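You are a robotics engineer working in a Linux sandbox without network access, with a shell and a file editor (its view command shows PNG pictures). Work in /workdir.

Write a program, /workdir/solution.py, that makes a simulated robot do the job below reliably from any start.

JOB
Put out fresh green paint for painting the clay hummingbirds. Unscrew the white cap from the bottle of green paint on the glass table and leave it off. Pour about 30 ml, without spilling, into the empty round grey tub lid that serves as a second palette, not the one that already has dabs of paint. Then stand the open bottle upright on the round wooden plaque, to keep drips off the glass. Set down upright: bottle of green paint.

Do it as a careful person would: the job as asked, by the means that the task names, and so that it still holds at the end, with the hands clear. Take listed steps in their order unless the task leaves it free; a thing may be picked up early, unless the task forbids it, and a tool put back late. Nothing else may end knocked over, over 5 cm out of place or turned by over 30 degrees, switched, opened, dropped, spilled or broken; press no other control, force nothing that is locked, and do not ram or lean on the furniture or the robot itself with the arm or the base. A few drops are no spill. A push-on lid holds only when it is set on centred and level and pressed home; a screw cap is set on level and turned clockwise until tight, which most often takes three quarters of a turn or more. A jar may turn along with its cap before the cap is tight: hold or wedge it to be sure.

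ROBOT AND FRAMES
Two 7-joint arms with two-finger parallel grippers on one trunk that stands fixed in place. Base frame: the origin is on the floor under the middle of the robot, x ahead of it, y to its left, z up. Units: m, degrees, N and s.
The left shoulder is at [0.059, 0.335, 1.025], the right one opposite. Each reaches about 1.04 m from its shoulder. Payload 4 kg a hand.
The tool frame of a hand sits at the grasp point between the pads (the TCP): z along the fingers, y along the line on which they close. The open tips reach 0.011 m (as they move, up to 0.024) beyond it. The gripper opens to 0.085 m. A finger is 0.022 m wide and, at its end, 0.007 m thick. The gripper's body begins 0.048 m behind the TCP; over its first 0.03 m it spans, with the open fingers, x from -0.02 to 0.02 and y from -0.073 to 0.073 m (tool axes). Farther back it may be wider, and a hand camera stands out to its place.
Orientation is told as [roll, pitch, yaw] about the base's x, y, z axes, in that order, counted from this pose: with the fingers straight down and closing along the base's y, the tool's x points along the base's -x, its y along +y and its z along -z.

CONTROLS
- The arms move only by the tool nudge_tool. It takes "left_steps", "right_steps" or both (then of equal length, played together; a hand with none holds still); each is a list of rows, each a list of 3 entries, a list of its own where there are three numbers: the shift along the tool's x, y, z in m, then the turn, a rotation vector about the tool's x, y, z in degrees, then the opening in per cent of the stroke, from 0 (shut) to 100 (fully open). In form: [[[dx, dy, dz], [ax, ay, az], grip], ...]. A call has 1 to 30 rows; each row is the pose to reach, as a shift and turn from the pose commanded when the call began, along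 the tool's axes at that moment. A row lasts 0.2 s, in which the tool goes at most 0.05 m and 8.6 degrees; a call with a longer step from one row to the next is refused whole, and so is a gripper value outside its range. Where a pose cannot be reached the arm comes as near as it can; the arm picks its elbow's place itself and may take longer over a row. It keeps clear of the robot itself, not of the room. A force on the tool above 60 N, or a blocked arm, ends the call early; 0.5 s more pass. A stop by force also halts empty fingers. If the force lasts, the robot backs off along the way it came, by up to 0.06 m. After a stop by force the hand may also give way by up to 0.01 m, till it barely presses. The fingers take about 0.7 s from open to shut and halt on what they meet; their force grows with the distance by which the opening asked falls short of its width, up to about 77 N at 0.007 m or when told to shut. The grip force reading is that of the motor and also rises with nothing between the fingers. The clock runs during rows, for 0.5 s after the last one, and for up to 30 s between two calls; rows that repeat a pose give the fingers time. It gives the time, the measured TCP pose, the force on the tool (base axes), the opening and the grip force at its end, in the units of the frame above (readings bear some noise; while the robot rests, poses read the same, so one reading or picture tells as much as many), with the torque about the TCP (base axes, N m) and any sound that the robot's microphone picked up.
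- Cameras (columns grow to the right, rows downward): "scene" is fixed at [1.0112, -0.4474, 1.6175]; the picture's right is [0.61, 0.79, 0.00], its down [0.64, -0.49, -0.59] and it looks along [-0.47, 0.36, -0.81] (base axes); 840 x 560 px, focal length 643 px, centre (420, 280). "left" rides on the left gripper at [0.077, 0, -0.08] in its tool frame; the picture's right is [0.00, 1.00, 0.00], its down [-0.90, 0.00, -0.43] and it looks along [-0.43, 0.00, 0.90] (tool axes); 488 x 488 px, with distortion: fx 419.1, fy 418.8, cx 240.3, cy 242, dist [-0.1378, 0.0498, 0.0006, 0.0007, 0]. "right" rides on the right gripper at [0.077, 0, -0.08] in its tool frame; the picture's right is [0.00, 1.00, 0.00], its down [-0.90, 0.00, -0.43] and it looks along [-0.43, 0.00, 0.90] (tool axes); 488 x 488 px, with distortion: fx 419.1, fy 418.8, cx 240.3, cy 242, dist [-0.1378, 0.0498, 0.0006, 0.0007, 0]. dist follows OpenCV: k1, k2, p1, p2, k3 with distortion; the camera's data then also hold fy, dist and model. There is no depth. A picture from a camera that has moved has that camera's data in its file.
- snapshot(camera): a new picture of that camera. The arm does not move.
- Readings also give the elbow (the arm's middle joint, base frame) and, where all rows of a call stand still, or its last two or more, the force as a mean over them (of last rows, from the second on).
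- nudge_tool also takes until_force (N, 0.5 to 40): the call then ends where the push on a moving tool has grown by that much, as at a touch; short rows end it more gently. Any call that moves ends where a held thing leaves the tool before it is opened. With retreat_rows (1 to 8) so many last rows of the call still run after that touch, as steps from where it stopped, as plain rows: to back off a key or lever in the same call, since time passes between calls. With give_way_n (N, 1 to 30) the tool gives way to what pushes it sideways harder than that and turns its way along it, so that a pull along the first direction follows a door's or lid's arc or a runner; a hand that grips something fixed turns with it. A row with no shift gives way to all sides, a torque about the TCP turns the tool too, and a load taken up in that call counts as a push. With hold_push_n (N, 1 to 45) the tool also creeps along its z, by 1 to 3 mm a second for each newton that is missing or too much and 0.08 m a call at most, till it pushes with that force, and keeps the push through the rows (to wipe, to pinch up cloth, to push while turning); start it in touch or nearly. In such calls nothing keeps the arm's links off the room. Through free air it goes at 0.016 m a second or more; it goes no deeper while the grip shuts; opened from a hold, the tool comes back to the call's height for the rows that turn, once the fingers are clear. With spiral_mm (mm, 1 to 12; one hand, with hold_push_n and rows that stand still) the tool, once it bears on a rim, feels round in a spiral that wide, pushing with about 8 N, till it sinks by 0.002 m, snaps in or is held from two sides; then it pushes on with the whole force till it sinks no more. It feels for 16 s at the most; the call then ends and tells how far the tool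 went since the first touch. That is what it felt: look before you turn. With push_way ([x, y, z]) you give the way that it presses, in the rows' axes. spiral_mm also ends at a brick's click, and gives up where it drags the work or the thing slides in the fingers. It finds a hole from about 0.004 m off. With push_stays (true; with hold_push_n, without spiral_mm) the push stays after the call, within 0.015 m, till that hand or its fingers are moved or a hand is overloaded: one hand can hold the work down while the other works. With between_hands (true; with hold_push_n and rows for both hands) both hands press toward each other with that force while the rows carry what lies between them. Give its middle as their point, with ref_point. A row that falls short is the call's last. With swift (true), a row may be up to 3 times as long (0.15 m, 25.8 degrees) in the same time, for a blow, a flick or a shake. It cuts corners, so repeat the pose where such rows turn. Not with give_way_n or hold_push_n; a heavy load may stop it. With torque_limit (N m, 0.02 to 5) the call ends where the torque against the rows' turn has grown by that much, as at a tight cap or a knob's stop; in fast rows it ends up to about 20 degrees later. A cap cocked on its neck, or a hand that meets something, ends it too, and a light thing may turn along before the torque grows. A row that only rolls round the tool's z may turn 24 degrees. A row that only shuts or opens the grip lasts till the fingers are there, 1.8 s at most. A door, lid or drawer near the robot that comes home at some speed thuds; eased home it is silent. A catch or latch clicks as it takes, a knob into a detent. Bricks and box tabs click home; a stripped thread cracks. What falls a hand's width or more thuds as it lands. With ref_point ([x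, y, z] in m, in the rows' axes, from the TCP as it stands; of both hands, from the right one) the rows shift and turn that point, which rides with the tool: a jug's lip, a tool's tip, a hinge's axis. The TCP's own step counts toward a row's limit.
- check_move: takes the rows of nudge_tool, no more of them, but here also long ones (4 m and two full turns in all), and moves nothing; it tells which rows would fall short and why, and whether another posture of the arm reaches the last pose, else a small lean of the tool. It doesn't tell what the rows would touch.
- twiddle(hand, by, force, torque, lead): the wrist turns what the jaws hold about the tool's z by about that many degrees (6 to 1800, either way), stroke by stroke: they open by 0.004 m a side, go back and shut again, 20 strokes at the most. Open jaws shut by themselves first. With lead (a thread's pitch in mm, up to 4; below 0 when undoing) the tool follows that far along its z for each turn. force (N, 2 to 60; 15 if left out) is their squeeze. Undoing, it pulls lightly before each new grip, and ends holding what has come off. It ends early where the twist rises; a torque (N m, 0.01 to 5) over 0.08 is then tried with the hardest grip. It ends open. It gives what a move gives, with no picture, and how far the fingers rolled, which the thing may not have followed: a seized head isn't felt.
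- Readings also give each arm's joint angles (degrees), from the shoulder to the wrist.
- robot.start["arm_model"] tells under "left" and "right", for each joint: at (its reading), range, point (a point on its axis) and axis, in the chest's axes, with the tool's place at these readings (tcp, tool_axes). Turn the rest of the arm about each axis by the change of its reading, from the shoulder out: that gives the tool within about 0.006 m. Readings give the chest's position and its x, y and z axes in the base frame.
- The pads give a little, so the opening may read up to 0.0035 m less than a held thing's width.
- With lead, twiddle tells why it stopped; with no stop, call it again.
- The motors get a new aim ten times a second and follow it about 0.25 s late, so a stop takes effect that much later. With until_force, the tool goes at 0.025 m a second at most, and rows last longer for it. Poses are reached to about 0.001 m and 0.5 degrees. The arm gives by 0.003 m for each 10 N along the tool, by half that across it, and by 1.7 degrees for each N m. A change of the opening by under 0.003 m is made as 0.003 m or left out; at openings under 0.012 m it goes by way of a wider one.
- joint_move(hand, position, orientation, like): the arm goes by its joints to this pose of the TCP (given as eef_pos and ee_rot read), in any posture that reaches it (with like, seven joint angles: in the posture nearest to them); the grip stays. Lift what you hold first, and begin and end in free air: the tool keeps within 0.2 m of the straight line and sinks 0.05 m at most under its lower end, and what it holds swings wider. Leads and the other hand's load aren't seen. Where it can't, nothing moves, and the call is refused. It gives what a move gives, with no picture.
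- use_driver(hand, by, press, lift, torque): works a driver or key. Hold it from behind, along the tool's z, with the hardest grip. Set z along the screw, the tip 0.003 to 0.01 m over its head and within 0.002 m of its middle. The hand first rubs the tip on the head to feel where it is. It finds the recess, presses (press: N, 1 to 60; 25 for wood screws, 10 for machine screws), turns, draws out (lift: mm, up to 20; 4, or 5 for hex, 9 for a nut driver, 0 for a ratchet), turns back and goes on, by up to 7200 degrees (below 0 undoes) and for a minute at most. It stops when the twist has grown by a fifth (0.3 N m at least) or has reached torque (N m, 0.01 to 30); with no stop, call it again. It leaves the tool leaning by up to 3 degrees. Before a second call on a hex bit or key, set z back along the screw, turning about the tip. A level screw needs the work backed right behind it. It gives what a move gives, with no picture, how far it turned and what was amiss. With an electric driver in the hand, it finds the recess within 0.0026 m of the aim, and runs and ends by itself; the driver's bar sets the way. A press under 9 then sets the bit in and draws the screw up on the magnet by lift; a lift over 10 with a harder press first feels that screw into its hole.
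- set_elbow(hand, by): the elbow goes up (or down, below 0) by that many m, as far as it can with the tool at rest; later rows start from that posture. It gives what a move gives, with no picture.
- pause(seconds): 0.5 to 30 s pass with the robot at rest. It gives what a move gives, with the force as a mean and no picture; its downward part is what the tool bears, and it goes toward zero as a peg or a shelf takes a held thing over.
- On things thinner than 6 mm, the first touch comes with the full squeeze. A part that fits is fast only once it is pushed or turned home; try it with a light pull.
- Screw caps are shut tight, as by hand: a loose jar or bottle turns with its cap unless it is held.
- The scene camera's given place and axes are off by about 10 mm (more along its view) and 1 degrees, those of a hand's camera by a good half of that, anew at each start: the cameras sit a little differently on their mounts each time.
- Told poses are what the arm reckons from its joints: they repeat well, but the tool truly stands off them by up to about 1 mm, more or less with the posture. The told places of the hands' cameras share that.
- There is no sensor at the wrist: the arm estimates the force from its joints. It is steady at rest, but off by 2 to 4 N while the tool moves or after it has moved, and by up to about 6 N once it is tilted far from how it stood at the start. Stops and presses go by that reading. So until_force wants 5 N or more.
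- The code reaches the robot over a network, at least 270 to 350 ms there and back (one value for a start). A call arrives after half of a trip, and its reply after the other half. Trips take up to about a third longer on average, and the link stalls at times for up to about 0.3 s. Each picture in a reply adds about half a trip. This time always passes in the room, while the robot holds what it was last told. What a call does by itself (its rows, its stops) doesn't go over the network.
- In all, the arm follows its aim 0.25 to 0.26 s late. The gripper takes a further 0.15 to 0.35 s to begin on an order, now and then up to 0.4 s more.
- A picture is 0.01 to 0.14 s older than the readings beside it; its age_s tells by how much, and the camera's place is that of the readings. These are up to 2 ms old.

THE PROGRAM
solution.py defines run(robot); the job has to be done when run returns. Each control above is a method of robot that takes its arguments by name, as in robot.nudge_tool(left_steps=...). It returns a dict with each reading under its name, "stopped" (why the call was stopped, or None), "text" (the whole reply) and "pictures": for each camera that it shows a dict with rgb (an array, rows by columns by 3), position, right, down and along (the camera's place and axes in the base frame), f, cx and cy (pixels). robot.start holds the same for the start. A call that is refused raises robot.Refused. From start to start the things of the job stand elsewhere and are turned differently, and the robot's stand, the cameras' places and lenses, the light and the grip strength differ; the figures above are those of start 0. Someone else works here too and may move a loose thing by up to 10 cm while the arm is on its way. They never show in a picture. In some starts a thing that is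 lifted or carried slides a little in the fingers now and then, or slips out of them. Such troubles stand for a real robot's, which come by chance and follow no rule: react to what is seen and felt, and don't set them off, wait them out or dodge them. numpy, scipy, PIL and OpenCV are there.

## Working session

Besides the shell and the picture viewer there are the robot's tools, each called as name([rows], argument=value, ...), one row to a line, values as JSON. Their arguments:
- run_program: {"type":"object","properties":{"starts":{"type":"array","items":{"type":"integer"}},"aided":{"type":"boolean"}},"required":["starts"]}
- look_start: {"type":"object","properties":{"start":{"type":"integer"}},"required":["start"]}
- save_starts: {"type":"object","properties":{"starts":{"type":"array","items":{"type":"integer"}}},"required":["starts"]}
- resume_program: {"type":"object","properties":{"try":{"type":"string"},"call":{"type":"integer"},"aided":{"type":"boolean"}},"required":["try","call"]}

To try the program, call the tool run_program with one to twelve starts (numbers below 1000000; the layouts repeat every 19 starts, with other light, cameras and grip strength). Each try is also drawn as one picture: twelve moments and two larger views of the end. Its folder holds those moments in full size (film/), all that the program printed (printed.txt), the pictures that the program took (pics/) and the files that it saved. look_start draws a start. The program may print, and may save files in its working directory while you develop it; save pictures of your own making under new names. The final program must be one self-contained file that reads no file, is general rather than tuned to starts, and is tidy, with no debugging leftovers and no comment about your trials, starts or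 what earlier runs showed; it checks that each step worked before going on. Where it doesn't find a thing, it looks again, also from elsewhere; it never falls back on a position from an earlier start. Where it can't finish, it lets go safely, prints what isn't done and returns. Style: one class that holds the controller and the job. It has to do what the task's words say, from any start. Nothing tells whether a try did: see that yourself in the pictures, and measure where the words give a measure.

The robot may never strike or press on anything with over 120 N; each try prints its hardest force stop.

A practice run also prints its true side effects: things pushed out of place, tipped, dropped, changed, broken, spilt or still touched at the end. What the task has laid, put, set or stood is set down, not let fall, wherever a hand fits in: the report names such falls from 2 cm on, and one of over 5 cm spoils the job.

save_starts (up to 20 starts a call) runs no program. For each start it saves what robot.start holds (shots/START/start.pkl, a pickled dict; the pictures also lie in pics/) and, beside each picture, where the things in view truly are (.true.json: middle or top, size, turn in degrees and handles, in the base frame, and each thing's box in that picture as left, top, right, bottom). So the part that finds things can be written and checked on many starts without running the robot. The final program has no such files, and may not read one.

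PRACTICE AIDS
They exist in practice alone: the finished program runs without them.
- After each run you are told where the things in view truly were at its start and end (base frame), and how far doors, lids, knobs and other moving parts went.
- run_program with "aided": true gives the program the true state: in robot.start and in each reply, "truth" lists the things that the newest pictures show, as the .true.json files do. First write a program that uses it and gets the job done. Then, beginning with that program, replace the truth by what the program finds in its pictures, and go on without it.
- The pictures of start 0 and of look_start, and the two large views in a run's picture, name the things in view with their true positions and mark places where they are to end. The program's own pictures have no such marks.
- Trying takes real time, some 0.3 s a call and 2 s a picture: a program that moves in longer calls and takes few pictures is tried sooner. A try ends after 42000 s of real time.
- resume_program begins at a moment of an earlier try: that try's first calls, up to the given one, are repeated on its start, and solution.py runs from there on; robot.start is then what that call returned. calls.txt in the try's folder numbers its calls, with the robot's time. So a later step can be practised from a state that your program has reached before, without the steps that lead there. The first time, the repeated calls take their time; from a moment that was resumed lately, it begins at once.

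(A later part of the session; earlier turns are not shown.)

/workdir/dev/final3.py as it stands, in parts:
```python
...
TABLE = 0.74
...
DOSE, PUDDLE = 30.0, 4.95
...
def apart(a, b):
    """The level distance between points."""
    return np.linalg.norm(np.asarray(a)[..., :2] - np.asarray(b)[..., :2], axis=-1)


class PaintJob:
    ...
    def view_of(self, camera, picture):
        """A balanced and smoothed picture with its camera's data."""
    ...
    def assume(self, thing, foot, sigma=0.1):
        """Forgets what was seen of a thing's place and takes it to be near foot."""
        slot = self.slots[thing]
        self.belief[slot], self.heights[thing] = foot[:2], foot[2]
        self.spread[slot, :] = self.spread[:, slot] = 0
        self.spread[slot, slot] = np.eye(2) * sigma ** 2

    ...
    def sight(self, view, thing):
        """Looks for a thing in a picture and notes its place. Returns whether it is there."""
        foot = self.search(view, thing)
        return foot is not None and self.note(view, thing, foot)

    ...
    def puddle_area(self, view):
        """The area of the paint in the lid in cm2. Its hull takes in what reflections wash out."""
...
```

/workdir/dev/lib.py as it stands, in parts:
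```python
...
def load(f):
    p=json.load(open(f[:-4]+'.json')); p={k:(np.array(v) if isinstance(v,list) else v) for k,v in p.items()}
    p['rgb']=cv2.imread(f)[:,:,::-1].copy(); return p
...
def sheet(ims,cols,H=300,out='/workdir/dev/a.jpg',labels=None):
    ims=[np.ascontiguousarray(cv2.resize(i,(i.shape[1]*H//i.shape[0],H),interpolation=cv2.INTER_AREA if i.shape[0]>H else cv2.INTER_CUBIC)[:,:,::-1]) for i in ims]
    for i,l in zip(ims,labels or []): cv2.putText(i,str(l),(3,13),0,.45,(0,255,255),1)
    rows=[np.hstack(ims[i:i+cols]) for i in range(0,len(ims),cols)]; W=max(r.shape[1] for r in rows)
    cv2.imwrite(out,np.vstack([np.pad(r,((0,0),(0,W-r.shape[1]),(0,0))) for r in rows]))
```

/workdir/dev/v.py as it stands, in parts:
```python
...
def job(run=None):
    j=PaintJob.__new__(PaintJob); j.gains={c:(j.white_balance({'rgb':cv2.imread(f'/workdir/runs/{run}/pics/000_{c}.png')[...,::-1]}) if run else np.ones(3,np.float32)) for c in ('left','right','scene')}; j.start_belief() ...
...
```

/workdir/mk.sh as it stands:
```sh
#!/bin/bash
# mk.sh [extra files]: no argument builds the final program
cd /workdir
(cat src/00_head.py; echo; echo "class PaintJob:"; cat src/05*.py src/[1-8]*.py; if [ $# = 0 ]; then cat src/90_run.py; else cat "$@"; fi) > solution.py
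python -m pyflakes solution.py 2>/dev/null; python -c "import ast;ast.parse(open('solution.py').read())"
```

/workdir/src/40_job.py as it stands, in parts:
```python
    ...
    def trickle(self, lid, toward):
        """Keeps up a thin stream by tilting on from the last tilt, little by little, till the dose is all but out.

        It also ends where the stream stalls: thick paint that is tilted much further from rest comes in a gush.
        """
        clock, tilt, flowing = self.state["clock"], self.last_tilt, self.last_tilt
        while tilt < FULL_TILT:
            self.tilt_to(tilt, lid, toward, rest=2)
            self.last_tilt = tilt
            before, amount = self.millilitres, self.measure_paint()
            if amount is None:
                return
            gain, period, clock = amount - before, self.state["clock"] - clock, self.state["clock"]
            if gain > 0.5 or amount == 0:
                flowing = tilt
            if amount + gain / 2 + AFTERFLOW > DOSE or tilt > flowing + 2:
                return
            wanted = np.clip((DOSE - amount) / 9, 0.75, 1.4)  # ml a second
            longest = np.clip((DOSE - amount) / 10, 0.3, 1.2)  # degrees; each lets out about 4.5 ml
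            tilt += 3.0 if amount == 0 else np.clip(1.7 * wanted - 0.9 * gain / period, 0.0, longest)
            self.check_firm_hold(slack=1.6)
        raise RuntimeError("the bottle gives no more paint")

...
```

run_program(starts=[112,113,114,115,116,117,118,119,120,121,122,123])

```text
start 112: the program ran to its end; ended at 289 s after 146 calls; force stops 0; side effects: none; picture: runs/032_start112/film.png
truly, at the start (base frame, m): bottle of green paint middle [0.658, -0.22, 0.801], turned -65.0 degrees; spare tub lid middle [0.674, -0.032, 0.745], turned -66.0 degrees; round wooden plaque middle [0.689, -0.36, 0.746], turned -82.0 degrees; bottle cap middle [0.658, -0.22, 0.857], turned -65.0 degrees; bottle cap middle [0.905, -0.295, 0.857], turned -80.0 degrees
truly, at the end (base frame, m): bottle of green paint middle [0.687, -0.359, 0.813], turned -77.0 degrees; spare tub lid middle [0.674, -0.032, 0.745], turned -66.0 degrees; round wooden plaque middle [0.689, -0.36, 0.746], turned -82.0 degrees; bottle cap middle [0.905, -0.295, 0.857], turned -80.0 degrees; bottle of yellow paint middle [0.905, -0.295, 0.801], turned -80.0 degrees; bottle cap middle [0.908, -0.23, 0.857], turned -100.0 degrees; bottle of orange paint middle [0.908, -0.23, 0.801], turned -100.0 degrees; bottle cap middle [0.962, -0.285, 0.857], turned -70.0 degrees; turntable plate middle [0.97, -0.48, 0.787], turned to -0.0 degrees (shut 0.0, open 360.0); used-up paint tub middle [0.9, -0.605, 0.755], turned 20.0 degrees; bottle of blue paint middle [0.962, -0.285, 0.801], turned -70.0 degrees; painting turntable middle [0.97, -0.48, 0.76], turned 0.0 degrees
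truly, parts that move: turntable plate turns from 0 (shut) to 360 (open) degrees: -0 at the start, -0 to -0 on the way, -0 at the end
Done. About 32 ml of paint are in the lid.

start 113: the program ran to its end; ended at 269 s after 132 calls; force stops 0; side effects: none; picture: runs/032_start113/film.png
truly, at the start (base frame, m): bottle of green paint middle [0.675, 0.122, 0.801], turned 82.0 degrees; spare tub lid middle [0.765, 0.289, 0.745], turned 8.0 degrees; round wooden plaque middle [0.656, -0.345, 0.746], turned 48.0 degrees; bottle cap middle [0.675, 0.122, 0.857], turned 82.0 degrees; bottle cap middle [0.908, -0.18, 0.857], turned -100.0 degrees; bottle cap middle [0.905, -0.245, 0.857], turned -80.0 degrees
truly, at the end (base frame, m): bottle of green paint middle [0.656, -0.343, 0.813], turned 82.0 degrees; spare tub lid middle [0.765, 0.289, 0.745], turned 8.0 degrees; round wooden plaque middle [0.656, -0.345, 0.746], turned 48.0 degrees; bottle cap middle [0.905, -0.245, 0.857], turned -80.0 degrees; bottle of yellow paint middle [0.905, -0.245, 0.801], turned -80.0 degrees; bottle cap middle [0.908, -0.18, 0.857], turned -100.0 degrees; used-up paint tub middle [0.9, -0.555, 0.755], turned 20.0 degrees; turntable plate middle [0.97, -0.43, 0.787], turned to -0.0 degrees (shut 0.0, open 360.0); bottle of orange paint middle [0.908, -0.18, 0.801], turned -100.0 degrees; bottle cap middle [0.962, -0.235, 0.857], turned -70.0 degrees; painting turntable middle [0.97, -0.43, 0.76], turned 0.0 degrees
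truly, parts that move: turntable plate turns from 0 (shut) to 360 (open) degrees: -0 at the start, -0 to -0 on the way, -0 at the end
Done. About 33 ml of paint are in the lid.

start 114: the program ran to its end; ended at 273 s after 129 calls; force stops 0; side effects: none; picture: runs/032_start114/film.png
truly, at the start (base frame, m): bottle of green paint middle [0.643, 0.093, 0.801], turned -91.0 degrees; spare tub lid middle [0.668, 0.294, 0.745], turned -1.0 degrees; round wooden plaque middle [0.696, -0.409, 0.746], turned 95.0 degrees; bottle cap middle [0.643, 0.093, 0.857], turned -91.0 degrees; bottle cap middle [0.908, -0.23, 0.857], turned -100.0 degrees; bottle cap middle [0.905, -0.295, 0.857], turned -80.0 degrees
truly, at the end (base frame, m): bottle of green paint middle [0.697, -0.407, 0.813], turned -93.0 degrees; spare tub lid middle [0.668, 0.294, 0.745], turned -1.0 degrees; round wooden plaque middle [0.696, -0.409, 0.746], turned 95.0 degrees; bottle cap middle [0.908, -0.23, 0.857], turned -100.0 degrees; bottle cap middle [0.905, -0.295, 0.857], turned -80.0 degrees; bottle of orange paint middle [0.908, -0.23, 0.801], turned -100.0 degrees; bottle of yellow paint middle [0.905, -0.295, 0.801], turned -80.0 degrees; bottle cap middle [0.962, -0.285, 0.857], turned -70.0 degrees; used-up paint tub middle [0.9, -0.605, 0.755], turned 20.0 degrees; turntable plate middle [0.97, -0.48, 0.787], turned to -0.0 degrees (shut 0.0, open 360.0); bottle of blue paint middle [0.962, -0.285, 0.801], turned -70.0 degrees; painting turntable middle [0.97, -0.48, 0.76], turned 0.0 degrees
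truly, parts that move: turntable plate turns from 0 (shut) to 360 (open) degrees: -0 at the start, -0 to -0 on the way, -0 at the end; ink pad lid turns from 0 (shut) to 180 (open) degrees: -0 at the start, -0 to -0 on the way, -0 at the end
Done. About 30 ml of paint are in the lid.

start 115: the program ran to its end; ended at 282 s after 138 calls; force stops 0; side effects: none; picture: runs/032_start115/film.png
truly, at the start (base frame, m): bottle of green paint middle [0.731, -0.215, 0.801], turned -50.0 degrees; spare tub lid middle [0.902, 0.04, 0.745], turned -168.0 degrees; round wooden plaque middle [0.742, -0.367, 0.746], turned 3.0 degrees; bottle cap middle [0.731, -0.215, 0.857], turned -50.0 degrees
truly, at the end (base frame, m): bottle of green paint middle [0.741, -0.364, 0.813], turned -28.0 degrees; spare tub lid middle [0.902, 0.04, 0.745], turned -168.0 degrees; round wooden plaque middle [0.742, -0.367, 0.746], turned 3.0 degrees; bottle cap middle [0.958, -0.23, 0.857], turned -100.0 degrees; bottle cap middle [0.955, -0.295, 0.857], turned -80.0 degrees; bottle of yellow paint middle [0.955, -0.295, 0.801], turned -80.0 degrees; bottle of orange paint middle [0.958, -0.23, 0.801], turned -100.0 degrees; bottle cap middle [1.012, -0.285, 0.857], turned -70.0 degrees; bottle of blue paint middle [1.012, -0.285, 0.801], turned -70.0 degrees; turntable plate middle [1.02, -0.48, 0.787], turned to -0.0 degrees (shut 0.0, open 360.0); used-up paint tub middle [0.95, -0.605, 0.755], turned 20.0 degrees; painting turntable middle [1.02, -0.48, 0.76], turned 0.0 degrees
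truly, parts that move: turntable plate turns from 0 (shut) to 360 (open) degrees: -0 at the start, -0 to -0 on the way, -0 at the end; ink pad lid turns from 0 (shut) to 180 (open) degrees: -0 at the start, -0 to -0 on the way, -0 at the end
Done. About 31 ml of paint are in the lid.

start 116: the program ran to its end; ended at 284 s after 133 calls; force stops 0; side effects: none; picture: runs/032_start116/film.png
truly, at the start (base frame, m): bottle of green paint middle [0.691, -0.131, 0.801], turned 73.0 degrees; spare tub lid middle [0.797, 0.203, 0.745], turned -165.0 degrees; round wooden plaque middle [0.794, -0.351, 0.746], turned 90.0 degrees; bottle cap middle [0.691, -0.131, 0.857], turned 73.0 degrees
truly, at the end (base frame, m): bottle of green paint middle [0.795, -0.348, 0.813], turned 75.0 degrees; spare tub lid middle [0.797, 0.203, 0.745], turned -165.0 degrees; round wooden plaque middle [0.794, -0.351, 0.746], turned 90.0 degrees; bottle cap middle [0.958, -0.18, 0.857], turned -100.0 degrees; bottle cap middle [0.955, -0.245, 0.857], turned -80.0 degrees; bottle of orange paint middle [0.958, -0.18, 0.801], turned -100.0 degrees; bottle of yellow paint middle [0.955, -0.245, 0.801], turned -80.0 degrees; bottle cap middle [1.012, -0.235, 0.857], turned -70.0 degrees; bottle of blue paint middle [1.012, -0.235, 0.801], turned -70.0 degrees; turntable plate middle [1.02, -0.43, 0.787], turned to -0.0 degrees (shut 0.0, open 360.0); used-up paint tub middle [0.95, -0.555, 0.755], turned 20.0 degrees; painting turntable middle [1.02, -0.43, 0.76], turned 0.0 degrees
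truly, parts that move: turntable plate turns from 0 (shut) to 360 (open) degrees: -0 at the start, -0 to -0 on the way, -0 at the end; ink pad lid turns from 0 (shut) to 180 (open) degrees: -0 at the start, -0 to -0 on the way, -0 at the end
Done. About 29 ml of paint are in the lid.

start 117: the program ran to its end; ended at 268 s after 127 calls; force stops 0; side effects: none; picture: runs/032_start117/film.png
truly, at the start (base frame, m): bottle of green paint middle [0.672, 0.145, 0.801], turned -142.0 degrees; spare tub lid middle [0.843, -0.069, 0.745], turned 33.0 degrees; round wooden plaque middle [0.678, -0.312, 0.746], turned -158.0 degrees; bottle cap middle [0.672, 0.145, 0.857], turned -142.0 degrees; bottle cap middle [0.908, -0.23, 0.857], turned -100.0 degrees; bottle cap middle [0.905, -0.295, 0.857], turned -80.0 degrees; wooden stirring stick middle [0.918, 0.189, 0.814], turned 8.0 degrees
truly, at the end (base frame, m): bottle of green paint middle [0.675, -0.31, 0.813], turned -134.0 degrees; spare tub lid middle [0.843, -0.069, 0.745], turned 33.0 degrees; round wooden plaque middle [0.678, -0.312, 0.746], turned -158.0 degrees; bottle cap middle [0.905, -0.295, 0.857], turned -80.0 degrees; bottle cap middle [0.908, -0.23, 0.857], turned -100.0 degrees; bottle of yellow paint middle [0.905, -0.295, 0.801], turned -80.0 degrees; bottle of orange paint middle [0.908, -0.23, 0.801], turned -100.0 degrees; bottle cap middle [0.962, -0.285, 0.857], turned -70.0 degrees; bottle of blue paint middle [0.962, -0.285, 0.801], turned -70.0 degrees; turntable plate middle [0.97, -0.48, 0.787], turned to -0.0 degrees (shut 0.0, open 360.0); used-up paint tub middle [0.9, -0.605, 0.755], turned 20.0 degrees; painting turntable middle [0.97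, -0.48, 0.76], turned 0.0 degrees
truly, parts that move: turntable plate turns from 0 (shut) to 360 (open) degrees: -0 at the start, -0 to -0 on the way, -0 at the end
Done. About 30 ml of paint are in the lid.

start 118: the program ran to its end; ended at 269 s after 137 calls; force stops 0; side effects: none; picture: runs/032_start118/film.png
truly, at the start (base frame, m): bottle of green paint middle [0.869, 0.038, 0.801], turned -60.0 degrees; spare tub lid middle [0.756, 0.342, 0.745], turned -44.0 degrees; round wooden plaque middle [0.756, -0.266, 0.746], turned 4.0 degrees
truly, at the end (base frame, m): bottle of green paint middle [0.754, -0.264, 0.813], turned -85.0 degrees; spare tub lid middle [0.756, 0.342, 0.745], turned -44.0 degrees; round wooden plaque middle [0.756, -0.266, 0.746], turned 4.0 degrees; bottle cap middle [0.908, -0.13, 0.857], turned -100.0 degrees; bottle cap middle [0.905, -0.195, 0.857], turned -80.0 degrees; bottle of yellow paint middle [0.905, -0.195, 0.801], turned -80.0 degrees; bottle of orange paint middle [0.908, -0.13, 0.801], turned -100.0 degrees; bottle cap middle [0.962, -0.185, 0.857], turned -70.0 degrees; bottle of blue paint middle [0.962, -0.185, 0.801], turned -70.0 degrees; turntable plate middle [0.97, -0.38, 0.787], turned to -0.0 degrees (shut 0.0, open 360.0); painting turntable middle [0.97, -0.38, 0.76], turned 0.0 degrees; used-up paint tub middle [0.9, -0.505, 0.755], turned 20.0 degrees; bottle cap middle [0.657, 0.268, 0.749], turned -100.0 degrees
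truly, parts that move: turntable plate turns from 0 (shut) to 360 (open) degrees: -0 at the start, -0 to -0 on the way, -0 at the end; ink pad lid turns from 0 (shut) to 180 (open) degrees: -0 at the start, -0 to -0 on the way, -0 at the end
Done. About 32 ml of paint are in the lid.

start 119: the program ran to its end; ended at 270 s after 130 calls; force stops 0; side effects: none; picture: runs/032_start119/film.png
truly, at the start (base frame, m): bottle of green paint middle [0.674, -0.033, 0.801], turned 139.0 degrees; spare tub lid middle [0.761, 0.254, 0.745], turned -109.0 degrees; round wooden plaque middle [0.81, -0.143, 0.746], turned 156.0 degrees; bottle cap middle [0.674, -0.033, 0.857], turned 139.0 degrees
truly, at the end (base frame, m): bottle of green paint middle [0.813, -0.14, 0.813], turned 144.0 degrees; spare tub lid middle [0.761, 0.254, 0.745], turned -109.0 degrees; round wooden plaque middle [0.81, -0.143, 0.746], turned 156.0 degrees; bottle cap middle [0.908, -0.18, 0.857], turned -100.0 degrees; bottle cap middle [0.905, -0.245, 0.857], turned -80.0 degrees; bottle of orange paint middle [0.908, -0.18, 0.801], turned -100.0 degrees; bottle of yellow paint middle [0.905, -0.245, 0.801], turned -80.0 degrees; bottle cap middle [0.962, -0.235, 0.857], turned -70.0 degrees; bottle of blue paint middle [0.962, -0.235, 0.801], turned -70.0 degrees; wooden stirring stick middle [0.918, 0.239, 0.814], turned 8.0 degrees; brush jar middle [0.93, 0.23, 0.797], turned 0.0 degrees; bare clay hummingbird middle [1.023, 0.13, 0.764], turned -160.0 degrees; bottle cap middle [0.65, 0.32, 0.749], turned 111.0 degrees; turntable plate middle [0.97, -0.43, 0.787], turned to -0.0 degrees (shut 0.0, open 360.0); pot lid middle [0.925, 0.38, 0.787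], turned -90.0 degrees; painting turntable middle [0.97, -0.43, 0.76], turned 0.0 degrees
truly, parts that move: turntable plate turns from 0 (shut) to 360 (open) degrees: -0 at the start, -0 to -0 on the way, -0 at the end
Done. About 30 ml of paint are in the lid.

start 120: the program ran to its end; ended at 345 s after 175 calls; force stops 0; side effects: none; picture: runs/032_start120/film.png
truly, at the start (base frame, m): bottle of green paint middle [0.805, -0.06, 0.801], turned -81.0 degrees; spare tub lid middle [0.804, 0.061, 0.745], turned -9.0 degrees; round wooden plaque middle [0.767, -0.296, 0.746], turned -8.0 degrees; bottle cap middle [0.805, -0.06, 0.857], turned -81.0 degrees
truly, at the end (base frame, m): bottle of green paint middle [0.769, -0.296, 0.813], turned -112.0 degrees; spare tub lid middle [0.804, 0.061, 0.745], turned -9.0 degrees; round wooden plaque middle [0.767, -0.296, 0.746], turned -8.0 degrees; bottle cap middle [0.958, -0.18, 0.857], turned -100.0 degrees; bottle cap middle [0.955, -0.245, 0.857], turned -80.0 degrees; bottle of orange paint middle [0.958, -0.18, 0.801], turned -100.0 degrees; bottle of yellow paint middle [0.955, -0.245, 0.801], turned -80.0 degrees; bottle cap middle [1.012, -0.235, 0.857], turned -70.0 degrees; bottle of blue paint middle [1.012, -0.235, 0.801], turned -70.0 degrees; turntable plate middle [1.02, -0.43, 0.787], turned to -0.0 degrees (shut 0.0, open 360.0); painting turntable middle [1.02, -0.43, 0.76], turned 0.0 degrees; used-up paint tub middle [0.95, -0.555, 0.755], turned 20.0 degrees; wooden stirring stick middle [0.968, 0.239, 0.814], turned 8.0 degrees
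truly, parts that move: turntable plate turns from 0 (shut) to 360 (open) degrees: -0 at the start, -0 to -0 on the way, -0 at the end; ink pad lid turns from 0 (shut) to 180 (open) degrees: -0 at the start, -0 to -0 on the way, -0 at the end
Setback in standing the bottle on the plaque: the bottle has slid in the fingers.
Done. About 35 ml of paint are in the lid.

start 121: the program ran to its end; ended at 259 s after 126 calls; force stops 0; side effects: none; picture: runs/032_start121/film.png
truly, at the start (base frame, m): bottle of green paint middle [0.703, 0.05, 0.801], turned 27.0 degrees; spare tub lid middle [0.808, 0.169, 0.745], turned 88.0 degrees; round wooden plaque middle [0.733, -0.214, 0.746], turned -46.0 degrees; bottle cap middle [0.703, 0.05, 0.857], turned 27.0 degrees
truly, at the end (base frame, m): bottle of green paint middle [0.735, -0.212, 0.813], turned 5.0 degrees; spare tub lid middle [0.808, 0.169, 0.745], turned 88.0 degrees; round wooden plaque middle [0.733, -0.214, 0.746], turned -46.0 degrees; bottle cap middle [0.958, -0.18, 0.857], turned -100.0 degrees; bottle cap middle [0.955, -0.245, 0.857], turned -80.0 degrees; bottle of orange paint middle [0.958, -0.18, 0.801], turned -100.0 degrees; bottle of yellow paint middle [0.955, -0.245, 0.801], turned -80.0 degrees; bottle cap middle [1.012, -0.235, 0.857], turned -70.0 degrees; bottle cap middle [0.692, 0.3, 0.749], turned -13.0 degrees; wooden stirring stick middle [0.968, 0.239, 0.814], turned 8.0 degrees; bottle of blue paint middle [1.012, -0.235, 0.801], turned -70.0 degrees; brush jar middle [0.98, 0.23, 0.797], turned 0.0 degrees
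truly, parts that move: turntable plate turns from 0 (shut) to 360 (open) degrees: -0 at the start, -0 to -0 on the way, -0 at the end
Done. About 29 ml of paint are in the lid.

start 122: the program ran to its end; ended at 279 s after 140 calls; force stops 0; side effects: none; picture: runs/032_start122/film.png
truly, at the start (base frame, m): bottle of green paint middle [0.729, -0.008, 0.801], turned -114.0 degrees; spare tub lid middle [0.78, 0.309, 0.745], turned -56.0 degrees; round wooden plaque middle [0.803, -0.107, 0.746], turned 175.0 degrees; bottle cap middle [0.729, -0.008, 0.857], turned -114.0 degrees
truly, at the end (base frame, m): bottle of green paint middle [0.803, -0.105, 0.813], turned -122.0 degrees; spare tub lid middle [0.78, 0.309, 0.745], turned -56.0 degrees; round wooden plaque middle [0.803, -0.107, 0.746], turned 175.0 degrees; bottle cap middle [0.908, -0.18, 0.857], turned -100.0 degrees; bottle cap middle [0.905, -0.245, 0.857], turned -80.0 degrees; bottle of orange paint middle [0.908, -0.18, 0.801], turned -100.0 degrees; bottle of yellow paint middle [0.905, -0.245, 0.801], turned -80.0 degrees; bottle cap middle [0.962, -0.235, 0.857], turned -70.0 degrees; wooden stirring stick middle [0.918, 0.239, 0.814], turned 8.0 degrees; bottle cap middle [0.651, 0.23, 0.749], turned -156.0 degrees; brush jar middle [0.93, 0.23, 0.797], turned 0.0 degrees; bottle of blue paint middle [0.962, -0.235, 0.801], turned -70.0 degrees; bare clay hummingbird middle [1.023, 0.13, 0.764], turned -160.0 degrees; pot lid middle [0.925, 0.38, 0.787], turned -90.0 degrees; pot of red paint middle [0.925, 0.38, 0.765], turned -90.0 degrees; turntable plate middle [0.97, -0.43, 0.787], turned to -0.0 degrees (shut 0.0, open 360.0)
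truly, parts that move: turntable plate turns from 0 (shut) to 360 (open) degrees: -0 at the start, -0 to -0 on the way, -0 at the end
Done. About 32 ml of paint are in the lid.

start 123: the program ran to its end; ended at 256 s after 118 calls; force stops 0; side effects: none; picture: runs/032_start123/film.png
truly, at the start (base frame, m): bottle of green paint middle [0.68, 0.092, 0.801], turned -62.0 degrees; spare tub lid middle [0.789, -0.045, 0.745], turned -50.0 degrees; round wooden plaque middle [0.754, -0.239, 0.746], turned -133.0 degrees; bottle cap middle [0.68, 0.092, 0.857], turned -62.0 degrees; bottle cap middle [0.908, -0.23, 0.857], turned -100.0 degrees; bottle cap middle [0.905, -0.295, 0.857], turned -80.0 degrees
truly, at the end (base frame, m): bottle of green paint middle [0.754, -0.238, 0.813], turned -92.0 degrees; spare tub lid middle [0.789, -0.045, 0.745], turned -50.0 degrees; round wooden plaque middle [0.754, -0.239, 0.746], turned -133.0 degrees; bottle cap middle [0.908, -0.23, 0.857], turned -100.0 degrees; bottle cap middle [0.905, -0.295, 0.857], turned -80.0 degrees; bottle of orange paint middle [0.908, -0.23, 0.801], turned -100.0 degrees; bottle of yellow paint middle [0.905, -0.295, 0.801], turned -80.0 degrees; bottle cap middle [0.962, -0.285, 0.857], turned -70.0 degrees; bottle of blue paint middle [0.962, -0.285, 0.801], turned -70.0 degrees; bottle cap middle [0.652, 0.22, 0.749], turned -109.0 degrees; wooden stirring stick middle [0.918, 0.189, 0.814], turned 8.0 degrees; brush jar middle [0.93, 0.18, 0.797], turned 0.0 degrees; turntable plate middle [0.97, -0.48, 0.787], turned to -0.0 degrees (shut 0.0, open 360.0); bare clay hummingbird middle [1.023, 0.08, 0.764], turned -160.0 degrees
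truly, parts that move: turntable plate turns from 0 (shut) to 360 (open) degrees: -0 at the start, -0 to -0 on the way, -0 at the end
Done. About 30 ml of paint are in the lid.
```

```bash
cd /workdir/dev; cat ends.py pours.py; python ends.py 032; ls ../runs/032_start120; ls ../runs/032_start120/pics | wc -l
```

```text
import sys,glob,cv2,numpy as np
ims=[]
for d in sorted(glob.glob(f'/workdir/runs/{sys.argv[1]}_*')):
    f=sorted(glob.glob(d+'/film/*'))[-1]; im=cv2.imread(f); im=cv2.resize(im,(600,400),interpolation=cv2.INTER_AREA)
    cv2.putText(im,d.split('_')[-1],(5,18),0,.6,(0,255,255),2); ims.append(im)
while len(ims)%3: ims.append(np.zeros_like(ims[0]))
cv2.imwrite('/workdir/dev/a.jpg',np.vstack([np.hstack(ims[i:i+3]) for i in range(0,len(ims),3)]))
import sys,re,glob
for pat in sys.argv[1:]:
  for d in sorted(glob.glob(f'/workdir/runs/{pat}*')):
    o=[];last=None
    for l in open(d+'/log.txt'):
        if 'FORCED' in l: o.append('|REST|')
        m=re.search(r'paint #\d+ ([\d.]+) tilt ([\d.]+) (?:ml ([\d.]+))?',l)
        if m and m.group(3):
            t=float(m.group(1))
            if float(m.group(3))>0: o.append('%s:%s'%(round(float(m.group(2)),1),m.group(3)))
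    print(d.split('/')[-1],' '.join(o))
calls.txt
film
film.png
pics
printed.txt
solution.py
174
```

View /workdir/dev/a.jpg

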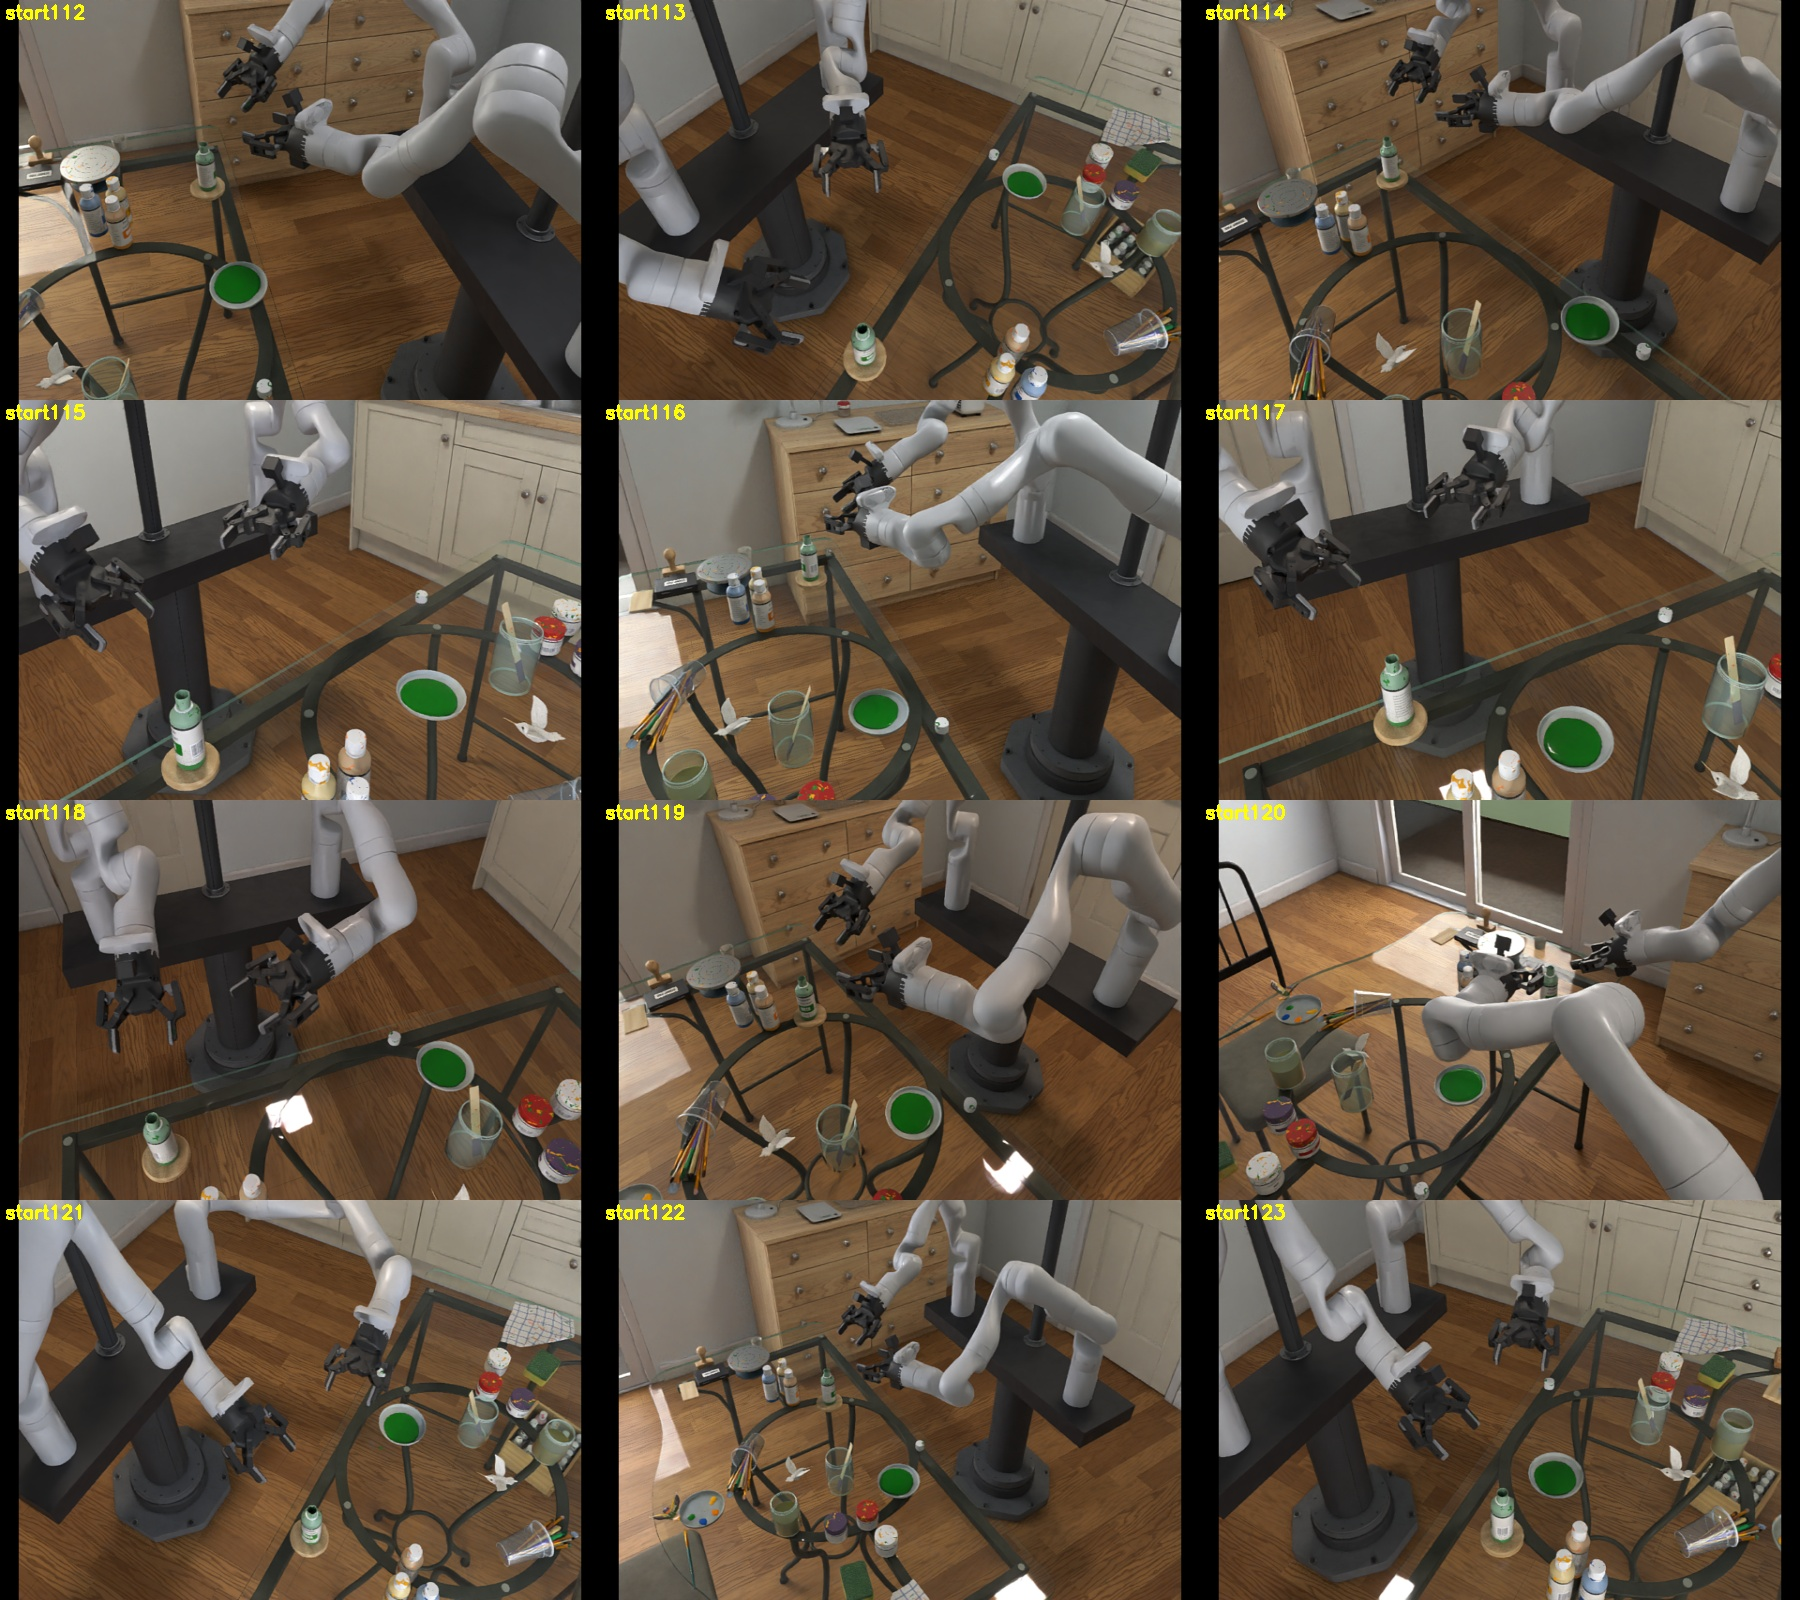

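```bash
cd /workdir/dev; sed -n 75,135p ../runs/032_start120/calls.txt | cut -c1-130; cat > p1.py <<'EOF'
from v import *
import sys,json,re
LID={'120':(0.804,0.061),'113':(0.765,0.289),'112':(0.674,-0.032),'118':(0.756,0.342),'122':(0.78,0.309),'116':(0.797,0.203)}
for n,xy in LID.items():
    run='032_start'+n; j=job(run); j.pouring=True; j.capped=False; j.assume('lid',np.array([*xy,TABLE]),0.002)
    o=[];tilt=None
    for f in sorted(glob.glob(f'/workdir/runs/{run}/pics/*.png')):
        p=load(f); cam=f.split('_')[-1][:-4]
        if cam=='right': tilt=np.degrees(np.arctan2(abs(p['right'][2]),np.hypot(*p['right'][:2]))); tilt=tilt if p['down'][2]<0.3 else tilt
        if cam!='left' or apart(p['position'],xy)>.35 or tilt is None or tilt<40: continue
        v=j.view_of(cam,p); j.sight(v,'lid'); ml=(j.puddle_area(v)/PUDDLE)**1.25
        if ml>0: o.append('%s %.1f:%.1f'%(f.split('/')[-1][:3],tilt,ml))
    print(n,' | '.join(o))
EOF
python p1.py; python pours.py 030 029 028
```

```text
75 184.3 s nudge_tool
76 184.6 s snapshot
77 185.4 s snapshot
78 187.9 s nudge_tool
79 188.3 s snapshot
80 189.0 s snapshot
81 191.5 s nudge_tool
82 191.9 s snapshot
83 192.6 s snapshot
84 195.2 s nudge_tool
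85 195.5 s snapshot
86 196.2 s snapshot
87 198.8 s nudge_tool
88 199.2 s snapshot
89 199.9 s snapshot
90 202.5 s nudge_tool
91 202.9 s snapshot
92 203.7 s snapshot
93 206.2 s nudge_tool
94 206.6 s snapshot
95 207.2 s snapshot
96 209.7 s nudge_tool
97 210.0 s snapshot
98 210.7 s snapshot
99 213.2 s nudge_tool
100 213.6 s snapshot
101 214.3 s snapshot
102 217.0 s nudge_tool
103 217.3 s snapshot
104 218.1 s snapshot
105 220.6 s nudge_tool
106 220.9 s snapshot
107 221.7 s snapshot
108 224.2 s nudge_tool
109 224.5 s snapshot
110 225.3 s snapshot
111 227.8 s nudge_tool
112 228.2 s snapshot
113 228.9 s snapshot
114 231.5 s nudge_tool
115 231.9 s snapshot
116 236.3 s nudge_tool
117 243.2 s pause
118 243.6 s snapshot
119 248.2 s nudge_tool
120 248.6 s snapshot
121 249.3 s snapshot
122 252.0 s nudge_tool
123 252.3 s snapshot
124 256.7 s nudge_tool
125 263.5 s pause
126 263.9 s snapshot
127 267.7 s nudge_tool
128 269.7 s nudge_tool
129 272.2 s nudge_tool
130 272.6 s snapshot
131 275.2 s nudge_tool
132 275.6 s snapshot
133 278.3 s nudge_tool
134 278.7 s snapshot
135 280.0 s nudge_tool
120 112 86.8:0.0 | 115 89.7:3.6 | 118 87.5:10.1 | 121 85.5:16.5 | 125 85.1:20.8 | 128 84.7:22.7 | 131 83.6:22.7 | 135 82.8:22.7 | 138 82.1:22.6 | 142 82.1:21.6 | 144 82.1:23.4 | 147 81.5:32.3 | 151 81.5:35.5
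113 102 89.9:2.9 | 106 87.0:12.1 | 109 85.5:18.6 | 112 85.4:22.3 | 116 85.4:24.6 | 119 85.4:27.1 | 122 84.4:30.1 | 126 84.4:32.9
112 107 84.0:0.2 | 111 84.0:2.2 | 114 84.0:2.2 | 117 86.8:2.1 | 120 88.0:2.1 | 124 88.0:2.0 | 126 88.0:3.1 | 129 89.4:9.2 | 132 89.9:14.8 | 136 88.8:19.7 | 139 87.9:23.6 | 142 87.4:27.0 | 145 87.4:29.5 | 149 87.4:32.9
118 111 86.9:2.9 | 114 89.8:8.8 | 118 88.9:13.9 | 121 88.3:18.9 | 124 87.2:23.2 | 128 86.8:26.3 | 131 86.9:28.7 | 135 86.9:32.0
122 115 89.9:1.9 | 118 87.0:7.4 | 121 85.9:12.7 | 125 85.0:18.1 | 128 84.3:22.4 | 131 82.8:26.8 | 135 82.5:29.8 | 138 82.5:33.3
116 108 83.9:0.6 | 111 87.0:4.0 | 114 88.4:8.3 | 117 89.0:13.0 | 121 89.1:18.9 | 124 88.4:23.8 | 127 87.7:27.8 | 131 87.7:29.7
030_start108 87.0:1.7 88.2:7.7 88.7:13.2 89.4:17.1 90.6:21.5 90.8:25.5 90.9:28.9 45.0:30.8
030_start71 90.0:2.2 91.2:8.4 91.9:13.8 92.7:18.6 93.5:22.2 93.9:25.7 94.1:28.5 45.0:30.1
030_start72 87.0:2.6 88.2:8.3 89.0:14.1 89.9:19.2 90.5:23.5 90.7:26.8 91.0:29.3 45.0:31.0
030_start76 90.0:0.4 45.0:2.8 90.0:2.7 91.2:5.8 92.4:10.0 93.6:15.5 94.6:20.0 95.4:24.5 95.5:28.0 45.0:31.1
030_start77 87.0:2.0 88.2:8.0 89.0:14.4 89.8:19.4 90.5:23.9 90.7:27.9 45.0:30.2
030_start97 90.0:1.9 91.2:8.7 91.7:14.0 92.5:18.0 93.6:22.3 94.0:26.3 94.2:29.2 45.0:30.3
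029_start103 90.0:3.1 91.2:10.3 91.8:16.1 |REST| 45.0:20.4 91.8:20.6 92.7:22.1 93.5:24.7 94.0:28.1 45.0:29.7
029_start75 93.0:3.4 94.2:12.4 |REST| 45.0:17.3 94.2:17.4 95.4:21.5 95.8:26.0 95.8:28.9 45.0:31.7
029_start77 
029_start97 90.0:3.3 91.2:9.8 92.0:15.0 |REST| 45.0:18.7 92.0:18.9 93.2:20.5 94.1:25.8 45.0:29.2
028_start108 86.3:0.9 87.5:5.5 88.4:10.2 89.4:14.8 90.4:19.5 90.9:24.5 90.9:28.2 45.0:29.8
028_start72 86.3:0.7 87.5:5.9 88.5:11.3 89.5:16.7 90.5:22.4 90.6:26.8 45.0:28.9
028_start76 89.3:0.2 45.0:1.9 89.3:1.9 90.5:4.2 91.7:8.1 92.9:12.4 94.1:17.6 95.2:22.5 95.4:27.0 45.0:28.7
028_start80 86.3:0.1 45.0:1.6 86.3:1.6 87.5:3.6 88.7:7.2 89.9:11.6 91.0:16.5 91.9:21.0 92.2:25.9 92.2:28.3 45.0:29.5
```

```bash
cd /workdir/dev; cat > p2.py <<'EOF'
from v import *
fs=[f for f in sorted(glob.glob('/workdir/runs/032_start120/pics/*.png')) if 121<=int(f.split('/')[-1][:3])<=152]
L=[f for f in fs if 'left' in f]; R=[f for f in fs if 'right' in f]
print([f.split('/')[-1] for f in fs])
sheet([load(f)['rgb'][60:420,60:420] for f in L]+[load(f)['rgb'][60:420,0:360] for f in R],5,330,labels=[f.split('/')[-1][:3]+' %.1f'%np.degrees(np.arctan2(load(f)['right'][2],load(f)['right'][1])) for f in L+R])
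EOF
python p2.py
```

```text
['121_left.png', '123_right.png', '125_left.png', '126_right.png', '128_left.png', '129_right.png', '131_left.png', '132_right.png', '135_left.png', '136_right.png', '138_left.png', '142_left.png', '144_left.png', '145_right.png', '147_left.png', '151_left.png']
```

View /workdir/dev/a.jpg

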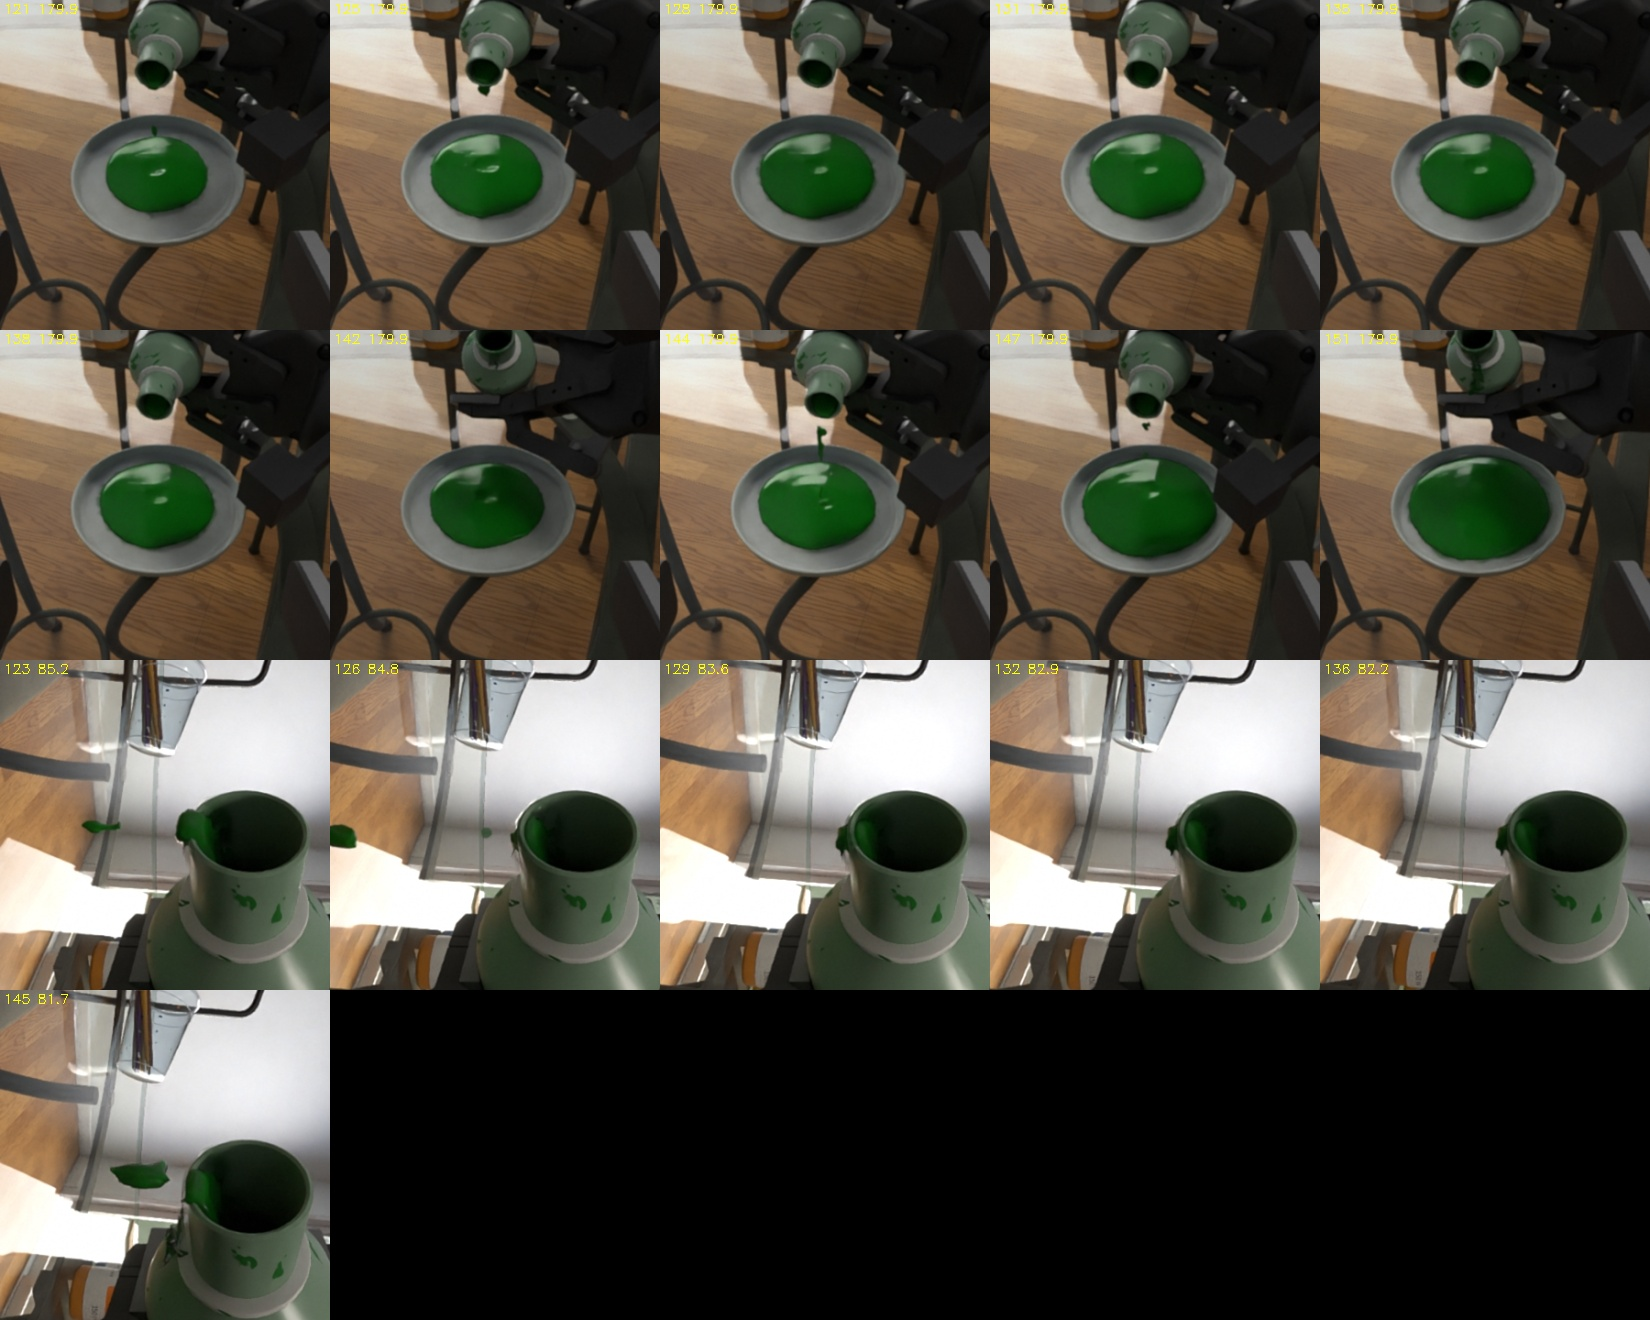

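```bash
cd /workdir; cat dev/stall.py; python - <<'EOF'
p='src/40_job.py'; s=open(p).read()
old='''            self.last_tilt = tilt
            before, amount'''
assert old in s
s=s.replace(old,'''            before, amount''')
old='''                flowing = tilt
'''
s=s.replace(old,old+'''            self.last_tilt = min(tilt, flowing + (DOSE - amount) / 15)
''')
s=s.replace('''        It also ends where the stream stalls: thick paint that is tilted much further from rest comes in a gush.
''','''        It also ends where the stream stalls. Thick paint that is tilted much further from rest comes in a gush,
        so the next trickle begins only a little past the tilt at which it last flowed.
''')
open(p,'w').write(s)
EOF
sed -n '/def trickle/,/no more paint/p' src/40_job.py
```

```text
# practice only: lets the stream run dry once, part way through the dose
_mp=Dev.measure_paint
def _stalling(s):
    r=_mp(s)
    if r and r>14 and s.tilt>60 and not getattr(s,'stalled',False):
        s.stalled=True; s.p('FORCED REST'); s.call('pause',seconds=15); r=_mp(s)
    return r
Dev.measure_paint=_stalling
    def trickle(self, lid, toward):
        """Keeps up a thin stream by tilting on from the last tilt, little by little, till the dose is all but out.

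        It also ends where the stream stalls. Thick paint that is tilted much further from rest comes in a gush,
        so the next trickle begins only a little past the tilt at which it last flowed.
        """
        clock, tilt, flowing = self.state["clock"], self.last_tilt, self.last_tilt
        while tilt < FULL_TILT:
            self.tilt_to(tilt, lid, toward, rest=2)
            before, amount = self.millilitres, self.measure_paint()
            if amount is None:
                return
            gain, period, clock = amount - before, self.state["clock"] - clock, self.state["clock"]
            if gain > 0.5 or amount == 0:
                flowing = tilt
            self.last_tilt = min(tilt, flowing + (DOSE - amount) / 15)
            if amount + gain / 2 + AFTERFLOW > DOSE or tilt > flowing + 2:
                return
            wanted = np.clip((DOSE - amount) / 9, 0.75, 1.4)  # ml a second
            longest = np.clip((DOSE - amount) / 10, 0.3, 1.2)  # degrees; each lets out about 4.5 ml
            tilt += 3.0 if amount == 0 else np.clip(1.7 * wanted - 0.9 * gain / period, 0.0, longest)
            self.check_firm_hold(slack=1.6)
        raise RuntimeError("the bottle gives no more paint")
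```

```bash
cd /workdir; sed -i 's/r>14/r>13/' dev/stall.py; ./mk.sh dev/trace.py dev/stall.py
```

```text
(no output)
```

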